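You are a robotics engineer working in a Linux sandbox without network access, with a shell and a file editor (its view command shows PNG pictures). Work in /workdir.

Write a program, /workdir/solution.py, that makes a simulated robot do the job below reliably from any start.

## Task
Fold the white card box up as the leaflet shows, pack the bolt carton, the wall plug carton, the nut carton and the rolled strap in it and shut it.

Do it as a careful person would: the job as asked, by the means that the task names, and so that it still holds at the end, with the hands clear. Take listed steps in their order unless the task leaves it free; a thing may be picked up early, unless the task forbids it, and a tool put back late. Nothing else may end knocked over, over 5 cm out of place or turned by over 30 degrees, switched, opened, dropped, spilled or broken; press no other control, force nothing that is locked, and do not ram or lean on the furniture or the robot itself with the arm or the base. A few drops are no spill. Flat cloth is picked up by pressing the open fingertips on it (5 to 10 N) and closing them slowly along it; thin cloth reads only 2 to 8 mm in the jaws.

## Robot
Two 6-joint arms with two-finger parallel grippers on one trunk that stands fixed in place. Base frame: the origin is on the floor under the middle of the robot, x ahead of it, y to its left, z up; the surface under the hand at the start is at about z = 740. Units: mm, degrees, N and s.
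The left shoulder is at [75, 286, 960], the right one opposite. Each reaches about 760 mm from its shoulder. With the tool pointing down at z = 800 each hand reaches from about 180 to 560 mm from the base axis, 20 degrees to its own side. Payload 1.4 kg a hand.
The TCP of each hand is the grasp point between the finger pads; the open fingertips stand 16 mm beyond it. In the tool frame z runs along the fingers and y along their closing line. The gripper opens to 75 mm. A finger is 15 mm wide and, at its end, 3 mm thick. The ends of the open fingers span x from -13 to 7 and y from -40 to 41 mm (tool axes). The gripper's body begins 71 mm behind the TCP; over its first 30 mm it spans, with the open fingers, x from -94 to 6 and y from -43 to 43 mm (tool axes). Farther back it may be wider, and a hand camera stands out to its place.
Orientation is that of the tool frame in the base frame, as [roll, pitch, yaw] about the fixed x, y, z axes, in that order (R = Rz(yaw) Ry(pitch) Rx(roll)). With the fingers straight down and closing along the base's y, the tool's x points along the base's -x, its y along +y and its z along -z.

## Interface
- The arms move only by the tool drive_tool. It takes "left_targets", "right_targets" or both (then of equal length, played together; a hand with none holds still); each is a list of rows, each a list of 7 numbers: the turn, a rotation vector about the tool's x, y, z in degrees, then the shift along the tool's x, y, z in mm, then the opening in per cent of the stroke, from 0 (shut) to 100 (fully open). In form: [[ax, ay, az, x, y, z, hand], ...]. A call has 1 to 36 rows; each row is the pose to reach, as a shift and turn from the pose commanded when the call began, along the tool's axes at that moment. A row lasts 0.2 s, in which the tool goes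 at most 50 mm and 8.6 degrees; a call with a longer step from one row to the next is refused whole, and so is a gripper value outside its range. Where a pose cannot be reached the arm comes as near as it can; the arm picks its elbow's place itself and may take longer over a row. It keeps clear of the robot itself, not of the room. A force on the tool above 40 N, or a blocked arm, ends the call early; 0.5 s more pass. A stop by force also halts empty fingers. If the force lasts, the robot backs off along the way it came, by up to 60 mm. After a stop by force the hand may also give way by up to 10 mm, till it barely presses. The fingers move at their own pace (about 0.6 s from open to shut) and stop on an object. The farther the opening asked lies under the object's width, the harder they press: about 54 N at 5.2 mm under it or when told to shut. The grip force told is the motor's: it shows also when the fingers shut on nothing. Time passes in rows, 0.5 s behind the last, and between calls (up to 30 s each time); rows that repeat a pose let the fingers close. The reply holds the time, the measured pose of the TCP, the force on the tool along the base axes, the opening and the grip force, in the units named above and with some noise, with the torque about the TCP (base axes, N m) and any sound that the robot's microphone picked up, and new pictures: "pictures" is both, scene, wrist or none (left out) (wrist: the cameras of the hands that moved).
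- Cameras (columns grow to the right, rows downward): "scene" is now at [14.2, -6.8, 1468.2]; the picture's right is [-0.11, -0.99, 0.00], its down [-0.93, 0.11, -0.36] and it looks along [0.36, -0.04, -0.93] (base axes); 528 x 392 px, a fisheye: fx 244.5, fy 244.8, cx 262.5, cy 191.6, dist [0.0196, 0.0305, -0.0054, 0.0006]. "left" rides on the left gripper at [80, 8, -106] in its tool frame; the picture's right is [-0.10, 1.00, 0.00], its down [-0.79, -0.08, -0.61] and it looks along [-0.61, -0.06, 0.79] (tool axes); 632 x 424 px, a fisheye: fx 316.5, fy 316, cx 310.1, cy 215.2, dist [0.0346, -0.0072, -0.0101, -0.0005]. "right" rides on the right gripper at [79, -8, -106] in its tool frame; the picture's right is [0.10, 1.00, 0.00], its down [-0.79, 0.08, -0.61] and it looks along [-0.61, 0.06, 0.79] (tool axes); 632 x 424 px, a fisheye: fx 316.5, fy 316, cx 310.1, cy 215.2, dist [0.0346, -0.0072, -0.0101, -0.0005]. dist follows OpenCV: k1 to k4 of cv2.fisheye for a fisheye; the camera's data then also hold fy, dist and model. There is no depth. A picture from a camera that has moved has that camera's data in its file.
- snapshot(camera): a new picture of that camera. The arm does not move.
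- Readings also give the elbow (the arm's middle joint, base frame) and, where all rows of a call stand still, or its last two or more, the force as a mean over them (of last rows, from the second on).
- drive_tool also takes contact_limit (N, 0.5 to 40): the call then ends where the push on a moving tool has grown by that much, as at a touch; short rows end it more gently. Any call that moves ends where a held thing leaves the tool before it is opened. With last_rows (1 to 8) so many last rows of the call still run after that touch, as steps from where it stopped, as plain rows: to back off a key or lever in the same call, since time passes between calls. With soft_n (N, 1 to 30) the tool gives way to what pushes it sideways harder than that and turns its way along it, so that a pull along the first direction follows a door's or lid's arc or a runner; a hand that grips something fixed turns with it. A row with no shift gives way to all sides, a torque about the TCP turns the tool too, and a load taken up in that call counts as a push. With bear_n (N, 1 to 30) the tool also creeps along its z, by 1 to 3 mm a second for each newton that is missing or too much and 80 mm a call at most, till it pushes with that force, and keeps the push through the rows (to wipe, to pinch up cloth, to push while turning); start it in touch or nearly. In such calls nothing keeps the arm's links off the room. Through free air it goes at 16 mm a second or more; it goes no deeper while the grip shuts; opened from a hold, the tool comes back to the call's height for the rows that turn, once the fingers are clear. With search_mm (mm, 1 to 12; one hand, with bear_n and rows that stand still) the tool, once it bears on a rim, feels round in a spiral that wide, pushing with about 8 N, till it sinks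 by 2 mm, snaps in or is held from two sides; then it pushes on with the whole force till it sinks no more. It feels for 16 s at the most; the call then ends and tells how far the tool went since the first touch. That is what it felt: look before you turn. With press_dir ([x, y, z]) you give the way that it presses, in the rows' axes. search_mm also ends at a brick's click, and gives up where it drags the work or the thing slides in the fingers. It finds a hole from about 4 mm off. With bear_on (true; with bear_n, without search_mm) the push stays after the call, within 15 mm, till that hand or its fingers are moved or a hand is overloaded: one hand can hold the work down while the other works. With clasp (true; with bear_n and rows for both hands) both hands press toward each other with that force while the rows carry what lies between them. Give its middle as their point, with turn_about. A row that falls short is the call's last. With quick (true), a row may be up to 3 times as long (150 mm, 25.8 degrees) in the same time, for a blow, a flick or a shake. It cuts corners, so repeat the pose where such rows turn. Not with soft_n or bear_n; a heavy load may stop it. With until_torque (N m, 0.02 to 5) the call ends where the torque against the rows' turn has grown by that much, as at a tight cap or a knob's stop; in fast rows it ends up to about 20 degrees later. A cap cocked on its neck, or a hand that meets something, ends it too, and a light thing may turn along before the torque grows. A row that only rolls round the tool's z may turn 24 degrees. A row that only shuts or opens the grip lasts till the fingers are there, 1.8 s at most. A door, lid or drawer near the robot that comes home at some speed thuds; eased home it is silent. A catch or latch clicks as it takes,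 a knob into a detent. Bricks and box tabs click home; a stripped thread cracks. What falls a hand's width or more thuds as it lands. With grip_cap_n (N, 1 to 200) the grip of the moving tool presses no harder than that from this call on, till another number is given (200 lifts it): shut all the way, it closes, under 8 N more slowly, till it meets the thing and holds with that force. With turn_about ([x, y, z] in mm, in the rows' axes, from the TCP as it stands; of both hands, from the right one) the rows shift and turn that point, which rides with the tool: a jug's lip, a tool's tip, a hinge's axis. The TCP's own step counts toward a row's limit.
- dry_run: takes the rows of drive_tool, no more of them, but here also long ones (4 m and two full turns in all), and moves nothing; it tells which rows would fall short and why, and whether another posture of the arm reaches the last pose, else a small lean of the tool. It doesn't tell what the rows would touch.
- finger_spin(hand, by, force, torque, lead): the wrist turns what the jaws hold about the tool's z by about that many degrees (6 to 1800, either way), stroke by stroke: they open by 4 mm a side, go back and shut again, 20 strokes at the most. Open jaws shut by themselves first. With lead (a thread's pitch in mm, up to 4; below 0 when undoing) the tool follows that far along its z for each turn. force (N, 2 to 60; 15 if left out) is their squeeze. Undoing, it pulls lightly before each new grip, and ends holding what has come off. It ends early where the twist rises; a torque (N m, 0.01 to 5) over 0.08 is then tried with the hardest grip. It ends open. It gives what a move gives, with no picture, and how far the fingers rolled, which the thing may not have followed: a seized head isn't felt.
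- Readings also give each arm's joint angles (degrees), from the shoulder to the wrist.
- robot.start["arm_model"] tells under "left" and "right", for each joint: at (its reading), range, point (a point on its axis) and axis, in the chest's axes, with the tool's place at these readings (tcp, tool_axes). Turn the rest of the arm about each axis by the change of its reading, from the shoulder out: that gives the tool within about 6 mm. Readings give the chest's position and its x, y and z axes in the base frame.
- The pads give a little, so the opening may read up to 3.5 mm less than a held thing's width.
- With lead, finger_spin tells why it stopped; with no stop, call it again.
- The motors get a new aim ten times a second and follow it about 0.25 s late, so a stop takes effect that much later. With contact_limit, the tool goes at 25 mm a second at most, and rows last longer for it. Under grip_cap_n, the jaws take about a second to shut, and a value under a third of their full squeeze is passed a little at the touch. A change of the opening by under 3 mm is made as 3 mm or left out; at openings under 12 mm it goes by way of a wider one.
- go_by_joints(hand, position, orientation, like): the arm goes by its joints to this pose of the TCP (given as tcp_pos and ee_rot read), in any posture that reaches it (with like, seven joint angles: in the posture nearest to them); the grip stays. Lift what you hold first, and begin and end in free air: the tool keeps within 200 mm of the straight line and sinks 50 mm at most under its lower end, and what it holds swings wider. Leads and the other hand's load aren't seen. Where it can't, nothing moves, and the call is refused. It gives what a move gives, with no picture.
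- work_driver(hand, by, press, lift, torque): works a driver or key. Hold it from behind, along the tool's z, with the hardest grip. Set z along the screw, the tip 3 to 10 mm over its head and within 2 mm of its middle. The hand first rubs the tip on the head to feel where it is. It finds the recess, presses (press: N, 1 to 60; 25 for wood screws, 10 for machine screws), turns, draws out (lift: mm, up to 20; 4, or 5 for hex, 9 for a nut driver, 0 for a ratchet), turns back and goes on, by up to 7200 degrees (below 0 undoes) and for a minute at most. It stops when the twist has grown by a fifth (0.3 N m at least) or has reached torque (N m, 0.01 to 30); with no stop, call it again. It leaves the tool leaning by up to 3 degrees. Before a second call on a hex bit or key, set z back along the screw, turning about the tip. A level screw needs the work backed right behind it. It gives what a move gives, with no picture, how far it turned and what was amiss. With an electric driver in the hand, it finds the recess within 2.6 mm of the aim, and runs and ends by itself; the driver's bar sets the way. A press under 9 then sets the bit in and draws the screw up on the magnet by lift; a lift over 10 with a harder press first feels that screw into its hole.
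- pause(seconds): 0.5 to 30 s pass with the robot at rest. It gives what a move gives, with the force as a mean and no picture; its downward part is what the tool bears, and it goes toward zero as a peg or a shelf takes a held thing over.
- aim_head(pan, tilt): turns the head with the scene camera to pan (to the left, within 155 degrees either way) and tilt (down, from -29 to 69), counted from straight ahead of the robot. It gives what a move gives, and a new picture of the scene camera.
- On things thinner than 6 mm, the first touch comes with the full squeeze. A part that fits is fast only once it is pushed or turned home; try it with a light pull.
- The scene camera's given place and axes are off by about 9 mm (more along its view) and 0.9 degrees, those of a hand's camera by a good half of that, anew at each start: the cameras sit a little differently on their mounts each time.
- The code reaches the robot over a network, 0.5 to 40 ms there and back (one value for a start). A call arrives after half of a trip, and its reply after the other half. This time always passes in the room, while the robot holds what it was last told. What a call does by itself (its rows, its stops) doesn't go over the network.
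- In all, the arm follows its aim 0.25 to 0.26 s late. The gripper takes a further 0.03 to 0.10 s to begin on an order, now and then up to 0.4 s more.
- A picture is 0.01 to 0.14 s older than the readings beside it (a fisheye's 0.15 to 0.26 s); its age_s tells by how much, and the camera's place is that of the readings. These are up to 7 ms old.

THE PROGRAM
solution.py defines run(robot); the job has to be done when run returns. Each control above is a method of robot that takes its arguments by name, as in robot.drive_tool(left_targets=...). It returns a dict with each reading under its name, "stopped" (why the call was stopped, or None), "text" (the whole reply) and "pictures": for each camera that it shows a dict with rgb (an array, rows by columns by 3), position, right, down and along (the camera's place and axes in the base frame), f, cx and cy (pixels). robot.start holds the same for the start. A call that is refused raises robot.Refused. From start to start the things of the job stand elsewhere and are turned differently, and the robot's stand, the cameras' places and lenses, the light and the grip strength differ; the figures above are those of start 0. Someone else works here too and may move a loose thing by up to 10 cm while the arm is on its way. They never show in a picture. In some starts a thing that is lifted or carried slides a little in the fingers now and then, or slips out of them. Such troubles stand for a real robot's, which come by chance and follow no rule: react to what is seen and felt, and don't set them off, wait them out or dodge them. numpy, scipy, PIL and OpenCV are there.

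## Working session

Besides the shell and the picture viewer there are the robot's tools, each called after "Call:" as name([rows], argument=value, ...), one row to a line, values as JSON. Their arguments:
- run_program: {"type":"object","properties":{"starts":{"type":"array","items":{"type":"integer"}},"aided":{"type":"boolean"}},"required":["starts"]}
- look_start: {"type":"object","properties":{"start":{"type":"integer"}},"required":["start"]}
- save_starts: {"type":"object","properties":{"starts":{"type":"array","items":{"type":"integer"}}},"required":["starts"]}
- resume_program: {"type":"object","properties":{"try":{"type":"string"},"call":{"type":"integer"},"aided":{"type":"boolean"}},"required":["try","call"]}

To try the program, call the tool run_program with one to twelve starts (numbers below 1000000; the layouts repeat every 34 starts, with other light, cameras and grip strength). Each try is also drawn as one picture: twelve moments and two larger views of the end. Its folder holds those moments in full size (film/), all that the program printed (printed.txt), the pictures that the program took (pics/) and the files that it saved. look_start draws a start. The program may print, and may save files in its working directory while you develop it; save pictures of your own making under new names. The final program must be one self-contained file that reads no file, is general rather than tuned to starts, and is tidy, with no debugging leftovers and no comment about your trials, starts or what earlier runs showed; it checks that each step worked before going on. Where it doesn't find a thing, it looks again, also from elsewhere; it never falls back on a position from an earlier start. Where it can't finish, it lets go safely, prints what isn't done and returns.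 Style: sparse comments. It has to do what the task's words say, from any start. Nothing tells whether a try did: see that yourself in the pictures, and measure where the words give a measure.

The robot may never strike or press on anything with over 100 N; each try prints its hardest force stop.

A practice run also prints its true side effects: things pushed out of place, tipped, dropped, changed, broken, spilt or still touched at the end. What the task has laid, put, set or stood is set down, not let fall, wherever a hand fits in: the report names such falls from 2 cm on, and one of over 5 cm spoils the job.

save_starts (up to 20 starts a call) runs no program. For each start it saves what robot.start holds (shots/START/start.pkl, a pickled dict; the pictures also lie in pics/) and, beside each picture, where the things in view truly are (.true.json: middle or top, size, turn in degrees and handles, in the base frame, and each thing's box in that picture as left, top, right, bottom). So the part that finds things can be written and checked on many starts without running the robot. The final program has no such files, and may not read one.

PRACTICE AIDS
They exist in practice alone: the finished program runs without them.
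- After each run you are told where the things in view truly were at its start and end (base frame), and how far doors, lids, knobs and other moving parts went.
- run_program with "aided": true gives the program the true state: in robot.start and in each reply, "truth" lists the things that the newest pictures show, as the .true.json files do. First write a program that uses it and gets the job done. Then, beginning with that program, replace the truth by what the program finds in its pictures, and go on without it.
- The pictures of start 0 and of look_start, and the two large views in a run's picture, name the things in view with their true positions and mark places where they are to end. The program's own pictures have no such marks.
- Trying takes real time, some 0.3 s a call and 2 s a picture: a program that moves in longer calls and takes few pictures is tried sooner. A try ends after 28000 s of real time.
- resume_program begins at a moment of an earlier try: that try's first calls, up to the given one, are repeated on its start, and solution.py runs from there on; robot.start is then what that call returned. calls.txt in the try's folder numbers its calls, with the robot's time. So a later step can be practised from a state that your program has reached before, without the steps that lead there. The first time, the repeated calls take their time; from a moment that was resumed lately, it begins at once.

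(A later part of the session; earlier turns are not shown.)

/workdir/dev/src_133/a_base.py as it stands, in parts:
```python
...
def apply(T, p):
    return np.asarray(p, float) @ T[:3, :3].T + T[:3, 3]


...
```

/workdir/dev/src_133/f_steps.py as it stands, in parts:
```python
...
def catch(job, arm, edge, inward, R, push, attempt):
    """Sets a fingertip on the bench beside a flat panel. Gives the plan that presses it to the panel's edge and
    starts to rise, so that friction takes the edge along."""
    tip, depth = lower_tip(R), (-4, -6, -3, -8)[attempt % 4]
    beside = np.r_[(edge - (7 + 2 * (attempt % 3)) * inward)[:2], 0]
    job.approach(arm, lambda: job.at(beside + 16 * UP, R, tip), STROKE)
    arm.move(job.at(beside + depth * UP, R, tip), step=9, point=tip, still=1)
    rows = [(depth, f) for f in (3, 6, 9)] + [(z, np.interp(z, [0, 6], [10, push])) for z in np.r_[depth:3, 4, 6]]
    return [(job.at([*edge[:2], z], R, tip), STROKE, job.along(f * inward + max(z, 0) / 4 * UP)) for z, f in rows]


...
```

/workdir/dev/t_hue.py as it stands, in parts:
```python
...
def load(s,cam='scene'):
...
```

```bash
cd /workdir && python3 - <<'E'
import pickle,glob,numpy as np,collections
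d='runs/134_start683965'
L,K=pickle.load(open(d+'/log.pkl','rb'))
print(L[0].keys())
for l in L:
    if 78<=l['n']<=92:
        n=l['now']; print(l['n'],l['at'][:40],n.get('left_tcp_pos'),n.get('left_wrist_force'),n.get('left_joint angles'),n.get('stopped'))
E
```

```text
dict_keys(['n', 'name', 'at', 'now', 'cmd', 'want', 'tool', 'push', 'frame', 'opening'])
78 travel<approach<hold [257.0, 244.3, 820.3] [-1.2, 0.0, 0.4] [26.2, 6.4, 0.0, 137.8, 40.5, 89.4, -62.5] None
79 view<approach<hold None None None None
80 hold<fold_sides [257.2, 244.2, 820.3] [-1.4, 0.7, 0.3] [26.2, 6.4, 0.0, 137.8, 40.6, 89.4, -62.5] None
81 wait<hold<fold_sides [257.2, 244.2, 820.3] [-0.3, -1.4, 0.9] [26.2, 6.4, 0.0, 137.7, 40.6, 89.4, -62.5] None
82 travel<approach<catch [249.7, 246.6, 776.6] [0.3, -0.2, 0.9] [30.9, 7.0, 0.0, 152.3, 16.3, 94.9, -58.3] None
83 view<approach<catch None None None None
84 catch<lift_side<fold_sides [246.3, 249.4, 760.8] [1.1, -4.1, 13.1] [30.7, 11.6, 0.0, 153.1, 12.1, 94.9, -58.4] stopped in row 4 (left hand): the force on the tool passed its limit at 42 N (the readings are from after the stop); the commanded pose is now the measured one
85 catch<lift_side<fold_sides [246.4, 249.5, 760.8] [0.1, -2.3, 10.0] [30.7, 11.5, 0.0, 153.2, 12.0, 95.0, -58.4] None
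86 back_off<fold_sides [246.4, 249.5, 760.8] [1.9, -1.8, 10.1] [30.7, 11.5, 0.0, 153.2, 12.0, 95.0, -58.4] None
87 back_off<fold_sides [244.8, 248.0, 801.1] [0.0, 1.2, -1.4] [31.3, 0.6, 0.0, 150.4, 25.4, 95.0, -57.8] None
88 view<check<fold_sides None None None None
89 lift<hold<fold_sides [244.4, 248.2, 801.3] [-0.2, 1.6, -1.5] [31.3, 0.6, 0.0, 150.4, 25.7, 95.0, -57.8] None
90 travel<approach<hold [244.3, 248.0, 801.5] [0.9, -0.2, -0.3] [31.4, 0.6, 0.0, 150.4, 25.7, 95.0, -57.7] None
91 anchor<travel<approach [244.3, 248.0, 801.6] [-0.3, 1.0, -1.8] [31.4, 0.5, 0.0, 150.4, 25.7, 95.0, -57.7] None
92 view<approach<hold None None None None
```

```bash
cd /workdir && python3 - <<'E'
import pickle,glob,numpy as np,collections,os
rows=[]; stops=collections.Counter(); nrun=0
for d in sorted(glob.glob('runs/1[0-3][0-9]_start*')):
    if not os.path.exists(d+'/log.pkl'): continue
    try: L,K=pickle.load(open(d+'/log.pkl','rb'))
    except Exception as e: continue
    if len(L)<300: continue
    nrun+=1
    for l in L:
        n=l['now']
        if n.get('stopped') and 'passed its limit' in n['stopped']: stops[l['at']]+=1
        if l['at'].startswith('catch<lift_side') and n.get('left_tcp_pos'):
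            rows.append((d[5:],l['n'],n['left_tcp_pos'][0],n['left_wrist_force'][2],bool(n['stopped'])))
print(nrun,stops)
near=[r for r in rows if r[2]<380]; far=[r for r in rows if r[2]>=380]
for name,R in (('near',near),('far',far)):
    f=np.array([r[3] for r in R if not r[4]]); print(name,len(R),np.percentile(f,[0,5,25,50,75,95,100]).round(1),sum(r[4] for r in R))
print(sorted((int(r[2]),int(r[3]) if not r[4] else 'S') for r in near if not r[4]))
print([r for r in rows if r[4]])
E
```

```text
84 Counter({'hold<fold_sides': 5, 'catch<lift_side<fold_sides': 3, 'wait<hold<fold_sides': 1})
near 88 [-0.6  0.3  0.9  1.5 10.  26.2 32.1] 3
far 92 [ 1.   2.3  4.6  7.   9.4 12.3 15.1] 0
[(241, 32), (243, 7), (245, 3), (246, 0), (246, 2), (246, 10), (247, 0), (247, 0), (247, 23), (247, 23), (247, 30), (248, 26), (248, 27), (249, 22), (249, 22), (249, 23), (250, 2), (250, 19), (250, 20), (250, 22), (250, 26), (251, 0), (251, 22), (251, 25), (252, 0), (252, 25), (253, 0), (253, 0), (253, 1), (253, 1), (253, 1), (253, 1), (253, 21), (253, 23), (254, 0), (254, 0), (254, 0), (254, 2), (254, 20), (255, 0), (255, 1), (255, 1), (256, 0), (256, 1), (256, 1), (256, 1), (258, 0), (258, 2), (258, 11), (259, 0), (259, 0), (259, 1), (259, 2), (261, 0), (261, 1), (261, 5), (262, 1), (262, 1), (262, 11), (263, 0), (263, 1), (264, 0), (264, 1), (265, 0), (265, 0), (265, 1), (267, 0), (267, 0), (267, 1), (267, 1), (268, 1), (268, 1), (268, 1), (268, 1), (268, 1), (268, 1), (268, 1), (268, 2), (270, 1), (270, 1), (273, 0), (273, 1), (276, 3), (277, 2), (279, 4)]
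[('115_start302', 84, 246.4, 5.7, True), ('115_start540', 84, 252.3, 4.5, True), ('134_start683965', 84, 246.3, 13.1, True)]
```

```bash
cd /workdir && python3 - <<'E'
import pickle,glob,numpy as np,collections,os
G=collections.defaultdict(list); allF=collections.defaultdict(list)
for d in sorted(glob.glob('runs/1[0-3][0-9]_start*')):
    if not os.path.exists(d+'/log.pkl'): continue
    try: L,K=pickle.load(open(d+'/log.pkl','rb'))
    except Exception as e: continue
    if len(L)<300: continue
    mx=collections.defaultdict(float)
    for l in L:
        n=l['now']
        if not n.get('right_wrist_force'): continue
        for h in ('left','right'):
            key=(h,'<'.join(l['at'].split('<')[:2])); mx[key]=max(mx[key],np.linalg.norm(n[h+'_wrist_force']))
        if l['at'].startswith('hold<fold_sides'):
            p=np.array(l['push'][1] if isinstance(l['push'],(list,tuple)) else l['push']['right'])
            G[round(float(np.linalg.norm(p)))].append((np.linalg.norm(n['right_wrist_force']),d[5:],l['n'],np.round(n['right_tcp_pos']),n['right_wrist_force'],(n['stopped'] or '')[:90]))
        if 'hold<fold_sides' in l['at'] and n['stopped']: print(d[5:],l['n'],l['at'],np.round(n['right_tcp_pos']),n['right_wrist_force'],n['stopped'][:90],l['push'])
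    for k,v in mx.items(): allF[k].append(v)
for k,v in G.items(): print(k,len(v),np.percentile([x[0] for x in v],[0,5,25,50,75,95,100]).round(1))
for k,v in sorted(allF.items(),key=lambda kv:-np.max(kv[1]))[:22]: print(k,len(v),np.percentile(v,[50,90,100]).round(1))
E
```

```text
108_start307 92 hold<fold_sides [409. 270. 751.] [-1.9, -2.8, 3.1] stopped in row 9 (right hand): the force on the tool passed its limit at 40 N (the reading {'left': array([0., 0., 0.]), 'right': array([  5.99965037,   0.06477248, -21.5       ])}
108_start310 94 wait<hold<fold_sides [386. 239. 753.] [0.1, -1.2, 3.4] stopped (right hand): the force on the tool passed its limit at 40 N (the readings are fro {'left': array([0., 0., 0.]), 'right': array([  5.99657561,   0.20268426, -21.5       ])}
109_start315 83 hold<fold_sides [391. 248. 759.] [-0.2, 0.3, 3.8] stopped in row 9 (right hand): the force on the tool passed its limit at 40 N (the reading {'left': array([0., 0., 0.]), 'right': array([  5.99995211,  -0.02397263, -21.5       ])}
109_start320 92 hold<fold_sides [391. 252. 770.] [-0.6, -1.3, 4.1] stopped in row 8 (right hand): the force on the tool passed its limit at 40 N (the reading {'left': array([0., 0., 0.]), 'right': array([  5.99778866,  -0.16288408, -21.5       ])}
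110_start329 92 hold<fold_sides [387. 235. 760.] [-1.1, -1.9, 3.5] stopped in row 9 (right hand): the force on the tool passed its limit at 40 N (the reading {'left': array([0., 0., 0.]), 'right': array([  5.999914  ,   0.03212391, -21.5       ])}
110_start356 126 hold<fold_sides [413. 242. 752.] [-2.4, -1.4, 4.2] stopped in row 9 (right hand): the force on the tool passed its limit at 40 N (the reading {'left': array([0., 0., 0.]), 'right': array([  5.99982548,  -0.04576204, -21.5       ])}
26 85 [23.5 24.6 25.6 26.7 27.7 29.9 31.3]
22 268 [ 3.8 22.2 24.2 25.9 27.3 28.5 29.6]
('left', 'roll_front<roll') 82 [31.9 33.6 37.3]
('right', 'catch<lift_side') 82 [26.6 28.6 35.7]
('right', 'back_off<fold_sides') 9 [ 4.7 30.8 33.5]
('left', 'hold<pin_floor') 82 [31.  32.3 33.1]
('right', 'travel<approach') 84 [27.6 29.4 32.9]
('left', 'wait<hold') 82 [30.9 31.9 32.9]
('right', 'hold<fold_ears') 82 [27.7 29.1 32.9]
('right', 'fold_ear<fold_ears') 82 [27.5 29.  32.8]
('left', 'travel<roll_front') 82 [30.5 31.8 32.8]
('right', 'wait<hold') 82 [28.1 29.4 32.7]
('left', 'catch<lift_side') 82 [ 9.4 23.9 32.2]
('left', 'lift_front<start') 82 [29.6 31.1 32.1]
('left', 'travel<approach') 84 [29.1 30.6 31.6]
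('right', 'grip<fold_ear') 82 [27.3 28.5 31.5]
('left', 'travel<crease_top') 82 [28.9 30.5 31.4]
('right', 'hold<fold_sides') 82 [27.5 29.5 31.3]
('left', 'crease_top<start') 82 [28.8 30.4 31.1]
('left', 'catch<lift_front') 82 [28.7 30.3 31.1]
('left', 'grip<roll') 46 [ 1.5  2.9 31.1]
('left', 'roll<fold_front') 46 [ 1.5  2.5 30.8]
('left', 'lock_tabs<roll') 82 [26.4 28.8 30.4]
('left', 'wait<crease_top') 82 [25.9 27.8 30.2]
```

```bash
cd /workdir && python3 - <<'E'
import glob,textwrap
for d in ['runs/133_start169591','runs/134_start169591','runs/133_start4020','runs/134_start4020','runs/133_start683965']:
    rows=[l.split() for l in open(d+'/calls.txt')]
    kinds=''.join({'drive_tool':'.','snapshot':'s','pause':'P','aim_head':'H','go_by_joints':'J'}.get(r[3],'?') for r in rows)
    print(d,[i+1 for i,k in enumerate(kinds) if k=='J'])
    for i in range(0,300,100): print('  ',i,kinds[i:i+100])
E
```

```text
runs/133_start169591 [30, 73]
   0 ..HPss.ss.ss.ss.ss..s.P...ss.Js.P...ss.s.P....ss.s.P....ss.ss.ss.ss.ss..Jss.ss.ss.ss.ss..s.P....ss..
   100 s.P.s...s..s.P..P..s...s.P.s...s..s.P..P..s...s.P.s...P...s.s...P...s.s...P...s.s...P...s...s.P.s...
   200 s......P...ss.s.P..........s................ss..s.....s..s.......P..sss...ss..s...P...ss.s...P...ss.
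runs/134_start169591 [423, 427]
   0 ..HPss.ss.ss.ss.ss..s.P...ss.s.P....ss.s.P....ss.ss.ss.ss.ss..ss.ss.ss.ss.ss..s.P....ss..s.P.s...s..
   100 s.P..P..s...s.P.s...s..s.P..P..s...s.P.s...P...s.s...P...s.s...P...s.s...P...s...s.P.s...s......P...
   200 s.s.P.........s.............ss..s.....s..s.......P..sss...ss..s...P...ss.s...P...ss.s...P...ss...ss.
runs/133_start4020 [97, 102]
   0 ..HPss.ss.ss.ss.ss..s.P...ss.s.P...ss.ss.ss.ss.ss..ss.ss.ss.ss.ss..s.P.s...s..s.P..P..s...s...s.Js.P
   100 .Js...s..s.P..P..s...s.P.s...P...s.s...P...s.s...P...s.s...P...s...s.P.s...s.s...s......P...s.s.P...
   200 .......s.............ss..s.....s..s.......P..sss...ss..s...P...ss.s...P...ss...ss.s...P..P...ss....s
runs/134_start4020 []
   0 ..HPss.ss.ss.ss.ss..s.P...ss.s.P...ss.ss.ss.ss.ss..ss.ss.ss.ss.ss..s.P.s...s..s.P..P..s...s.P.s...s.
   100 .s.P..P..s...s.P.s...P...s.s...P...s.s...P...s.s...P...s...s.P.s...s......P...s.s.P.........s.......
   200 ...ss..s.....s..s.......P..sss...ss..s...P...ss.s...P...ss...ss.s...P..P...ss....sss.ssss.s..s...s..
runs/133_start683965 [91, 96, 233, 246, 258, 354, 453]
   0 ..HPss.ss.ss.ss.ss..s.P...ss.s.P...ss.ss.ss.ss.ss..ss.ss.ss.ss.ss..s.P.s...s..s.P.s....s..Js.P.Js...
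   100 s..s.P..P..s...s.P...ss..s.P.s...s..s.P..P..s...s.P.s...P...s.s...P...s.s...P...s.s...P...s...s.P.s.
   200 ..s.s...s......P...s.s.P........Jss..........Js..........Jss..ss.....s..s.......P..sss...ss..s...P..
```

```bash
cd /workdir && sed -n 18,36p runs/133_start169591/calls.txt | tr '\n' ';'; echo; sed -n 18,34p runs/134_start169591/calls.txt | tr '\n' ';'; echo; ls runs/133_start169591/pics | head -30 | tr '\n' ' '; echo; sed -n 88,104p runs/133_start4020/calls.txt | tr '\n' ';'; echo;  sed -n 88,100p runs/134_start4020/calls.txt | tr '\n' ';'; python3 - <<'E'
import pickle,numpy as np
for d,a,b in (('runs/134_start169591',20,45),('runs/134_start4020',91,99)):
    L,K=pickle.load(open(d+'/log.pkl','rb'))
    print()
    for l in L:
        n=l['now']
        if a<=l['n']<=b and n.get('left_tcp_pos'): print(l['n'],l['at'][:30],n['left_tcp_pos'],n['left_wrist_force'],n['right_wrist_force'])
E
```

```text
18 27.9 s snapshot;19 29.6 s drive_tool;20 33.0 s drive_tool;21 33.0 s snapshot;22 35.2 s drive_tool;23 36.3 s pause;24 37.7 s drive_tool;25 39.1 s drive_tool;26 40.2 s drive_tool;27 40.2 s snapshot;28 40.2 s snapshot;29 42.1 s drive_tool;30 42.8 s go_by_joints;31 42.8 s snapshot;32 45.3 s drive_tool;33 46.3 s pause;34 48.0 s drive_tool;35 48.8 s drive_tool;36 50.5 s drive_tool;
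18 28.0 s snapshot;19 29.7 s drive_tool;20 33.1 s drive_tool;21 33.1 s snapshot;22 35.5 s drive_tool;23 36.6 s pause;24 38.7 s drive_tool;25 39.5 s drive_tool;26 41.3 s drive_tool;27 41.3 s snapshot;28 41.4 s snapshot;29 43.6 s drive_tool;30 43.6 s snapshot;31 46.0 s drive_tool;32 47.0 s pause;33 48.8 s drive_tool;34 50.7 s drive_tool;
000_left.json 000_left.png 000_right.json 000_right.png 000_scene.json 000_scene.png 004_scene.json 004_scene.png 006_scene.json 006_scene.png 007_scene.json 007_scene.png 009_left.json 009_left.png 010_left.json 010_left.png 013_left.json 013_left.png 014_left.json 014_left.png 017_left.json 017_left.png 018_left.json 018_left.png 020_left.json 020_left.png 021_left.json 021_left.png 025_left.json 025_left.png 
88 159.2 s drive_tool;89 160.5 s drive_tool;90 162.7 s drive_tool;91 162.7 s snapshot;92 165.2 s drive_tool;93 166.5 s drive_tool;94 167.6 s drive_tool;95 167.6 s snapshot;96 169.6 s drive_tool;97 170.3 s go_by_joints;98 170.3 s snapshot;99 172.7 s drive_tool;100 173.7 s pause;101 175.9 s drive_tool;102 176.6 s go_by_joints;103 176.6 s snapshot;104 178.1 s drive_tool;
88 160.0 s drive_tool;89 161.4 s drive_tool;90 163.6 s drive_tool;91 163.6 s snapshot;92 166.0 s drive_tool;93 167.0 s pause;94 168.8 s drive_tool;95 168.8 s snapshot;96 170.3 s drive_tool;97 176.3 s drive_tool;98 178.4 s drive_tool;99 178.4 s snapshot;100 180.3 s drive_tool;
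20 travel<approach<hold [449.4, 274.8, 777.4] [-2.7, 0.9, 0.9] [0.5, -0.6, 0.6]
22 hold<drag<drag_blank [445.0, 277.4, 756.8] [1.0, -0.2, 21.8] [0.5, -1.1, -0.4]
23 wait<hold<drag [445.0, 277.4, 756.8] [1.0, -1.2, 22.2] [0.0, -0.2, -0.8]
24 drag<drag_blank<prepare [370.2, 249.3, 757.5] [6.3, 3.1, 14.9] [0.7, -1.2, 0.4]
25 drag<drag_blank<prepare [375.8, 250.5, 758.1] [2.1, 0.1, 11.3] [1.6, 0.6, 0.0]
26 lift<drag<drag_blank [375.6, 248.9, 852.8] [0.1, -0.3, -1.6] [0.3, -0.5, -0.8]
29 travel<approach<hold [393.9, 253.5, 777.0] [2.3, 0.1, 0.3] [0.6, 0.4, -0.1]
31 hold<drag<drag_blank [389.0, 255.7, 757.6] [0.1, -0.4, 19.7] [-0.5, -0.1, 0.1]
32 wait<hold<drag [388.9, 255.7, 757.6] [-0.4, -1.4, 19.5] [1.3, -0.2, -0.3]
33 drag<drag_blank<prepare [376.0, 303.2, 758.3] [3.2, -4.0, 11.8] [-0.6, -0.5, 0.4]
34 drag<drag_blank<prepare [374.5, 244.8, 758.5] [-0.4, 5.4, 12.1] [-0.8, -0.8, 0.3]
35 drag<drag_blank<prepare [374.9, 247.6, 758.3] [-1.9, -1.3, 9.1] [0.8, -0.9, -0.3]
36 lift<drag<drag_blank [375.9, 247.7, 854.8] [0.4, 0.7, -1.5] [0.6, -1.4, -0.5]
39 travel<approach<hold [374.4, 249.5, 777.5] [0.5, 0.4, 0.6] [-0.2, -0.5, 0.6]
41 hold<drag<drag_blank [373.5, 248.2, 757.6] [0.4, 0.7, 18.1] [-0.5, 0.3, 0.4]
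42 wait<hold<drag [373.5, 248.2, 757.6] [0.0, 0.5, 18.2] [1.4, -0.6, 0.9]
43 drag<drag_blank<prepare [373.5, 304.1, 758.3] [-1.2, -2.4, 6.1] [0.2, 0.7, -0.4]
44 drag<drag_blank<prepare [373.4, 244.6, 758.3] [-0.4, 5.7, 12.2] [0.0, 0.2, 0.4]
45 drag<drag_blank<prepare [373.3, 246.5, 758.5] [-0.1, -0.1, 10.7] [0.6, -0.3, -0.4]

92 hold<fold_sides [513.4, 313.9, 855.6] [-3.7, 0.0, -0.2] [-9.1, -5.3, 22.0]
93 wait<hold<fold_sides [513.4, 313.9, 855.6] [-3.0, -0.5, 0.6] [-7.3, -3.4, 22.1]
94 travel<approach<catch [512.3, 280.8, 776.2] [-2.0, 0.4, 0.4] [-7.7, -2.3, 21.4]
96 catch<lift_side<fold_sides [516.6, 286.4, 757.9] [-4.3, -0.7, 3.3] [-6.9, -2.8, 20.9]
97 lift_side<fold_sides [490.9, 283.5, 793.9] [10.0, -0.6, 0.2] [-6.3, -2.9, 20.7]
98 lift_side<fold_sides [510.7, 284.3, 819.3] [2.9, -0.4, -0.6] [-7.3, -2.0, 20.2]
```

```bash
cd /workdir && python3 - <<'E'
import pickle,glob,numpy as np,collections,os,re
out={}
for d in sorted(glob.glob('runs/1[0-3][0-9]_start*')):
    if not os.path.exists(d+'/log.pkl'): continue
    try: L,K=pickle.load(open(d+'/log.pkl','rb'))
    except Exception as e: continue
    if len(L)<100: continue
    s=int(d.split('start')[1])
    edge=None
    if os.path.exists(d+'/state.pkl'):
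        try:
            st=pickle.load(open(d+'/state.pkl','rb'))
        except Exception as e: st=None
    for l in L:
        n=l['now']
        if l['at'].startswith('catch<lift_side') and n.get('left_tcp_pos') and n['left_tcp_pos'][0]<380:
            out.setdefault(s%34,[]).append((int(n['left_tcp_pos'][0]),'S' if n['stopped'] else int(n['left_wrist_force'][2])))
for k in sorted(out): print(k,out[k])
E
cat dev/mk.sh
```

```text
0 [(261, 5)]
1 [(267, 1), (268, 1)]
2 [(268, 1), (268, 1)]
3 [(268, 1)]
4 [(246, 2), (245, 3), (247, 0), (243, 7), (247, 0)]
5 [(262, 1), (258, 11)]
6 [(268, 2)]
7 [(255, 1), (258, 2)]
8 [(254, 0), (256, 1), (256, 0), (255, 1)]
9 [(256, 1), (254, 0), (253, 0)]
10 [(249, 22), (248, 26), (250, 20), (251, 22), (247, 23), (249, 22)]
11 [(259, 2)]
12 [(263, 1)]
13 [(268, 1), (268, 1)]
14 [(261, 1), (263, 0)]
15 [(267, 0), (270, 1)]
16 [(273, 1), (276, 3), (279, 4), (277, 2)]
17 [(261, 0), (265, 1), (265, 0)]
18 [(253, 1)]
19 [(262, 11)]
20 [(270, 1), (267, 1), (267, 0)]
21 [(254, 20), (249, 23), (248, 27), (246, 'S'), (246, 10)]
22 [(259, 1), (256, 1)]
23 [(253, 1), (253, 1), (253, 0)]
24 [(250, 19), (251, 25)]
25 [(268, 1)]
26 [(259, 0), (259, 0), (258, 0)]
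27 [(262, 1), (264, 0), (265, 0)]
28 [(264, 1)]
29 [(255, 0), (254, 0), (254, 2)]
30 [(250, 22), (252, 25), (246, 'S'), (246, 0), (241, 32), (252, 'S'), (252, 0), (247, 30), (250, 26), (247, 23)]
31 [(273, 0)]
32 [(253, 21), (253, 23)]
33 [(253, 1), (251, 0), (250, 2)]
#!/bin/sh
# mk.sh [until] [run step] : development build
cd /workdir; cat src/?_*.py dev/hooks.py > solution.py
echo "UNTIL = '$1'" >> solution.py
if [ -n "$2" ]; then r=$(basename $(ls -d runs/$2* | head -1)); echo "RESUME = ('$r', '$3')" >> solution.py; python3 -c "
import pickle; print('resume', '$r', pickle.load(open('runs/$r/state.pkl','rb'))['$3'][0])"; else echo "RESUME = None" >> solution.py; fi
echo "WATCH = '$4'" >> solution.py; python3 -c "import solution"
```

```bash
cd /workdir && python3 - <<'E'
p='src/f_steps.py'; s=open(p).read()
a="""    beside = np.r_[(edge - (7 + 2 * (attempt % 3)) * inward)[:2], 0]
"""
b=a+"""    # Near the shoulder the arm hardly gives, so less depth makes the same push on the bench.
    if job.edge - 10 < apply(job.frame, beside)[0] < 300:
        depth /= 2
"""
assert s.count(a)==1
open(p,'w').write(s.replace(a,b))
E
grep -n "catch(" src/f_steps.py; sh dev/mk.sh fold_ears; grep -n "UNTIL" dev/hooks.py | head
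```

```text
151:def catch(job, arm, edge, inward, R, push, attempt):
175:    plan = catch(job, arm, hinge + 53 * out, -out, R, push, attempt)
287:    plan = catch(job, arm, np.array([-20, -187.5, 0]), ALONG, R, push, attempt)
88:            if step.__name__ == UNTIL: raise Until
```

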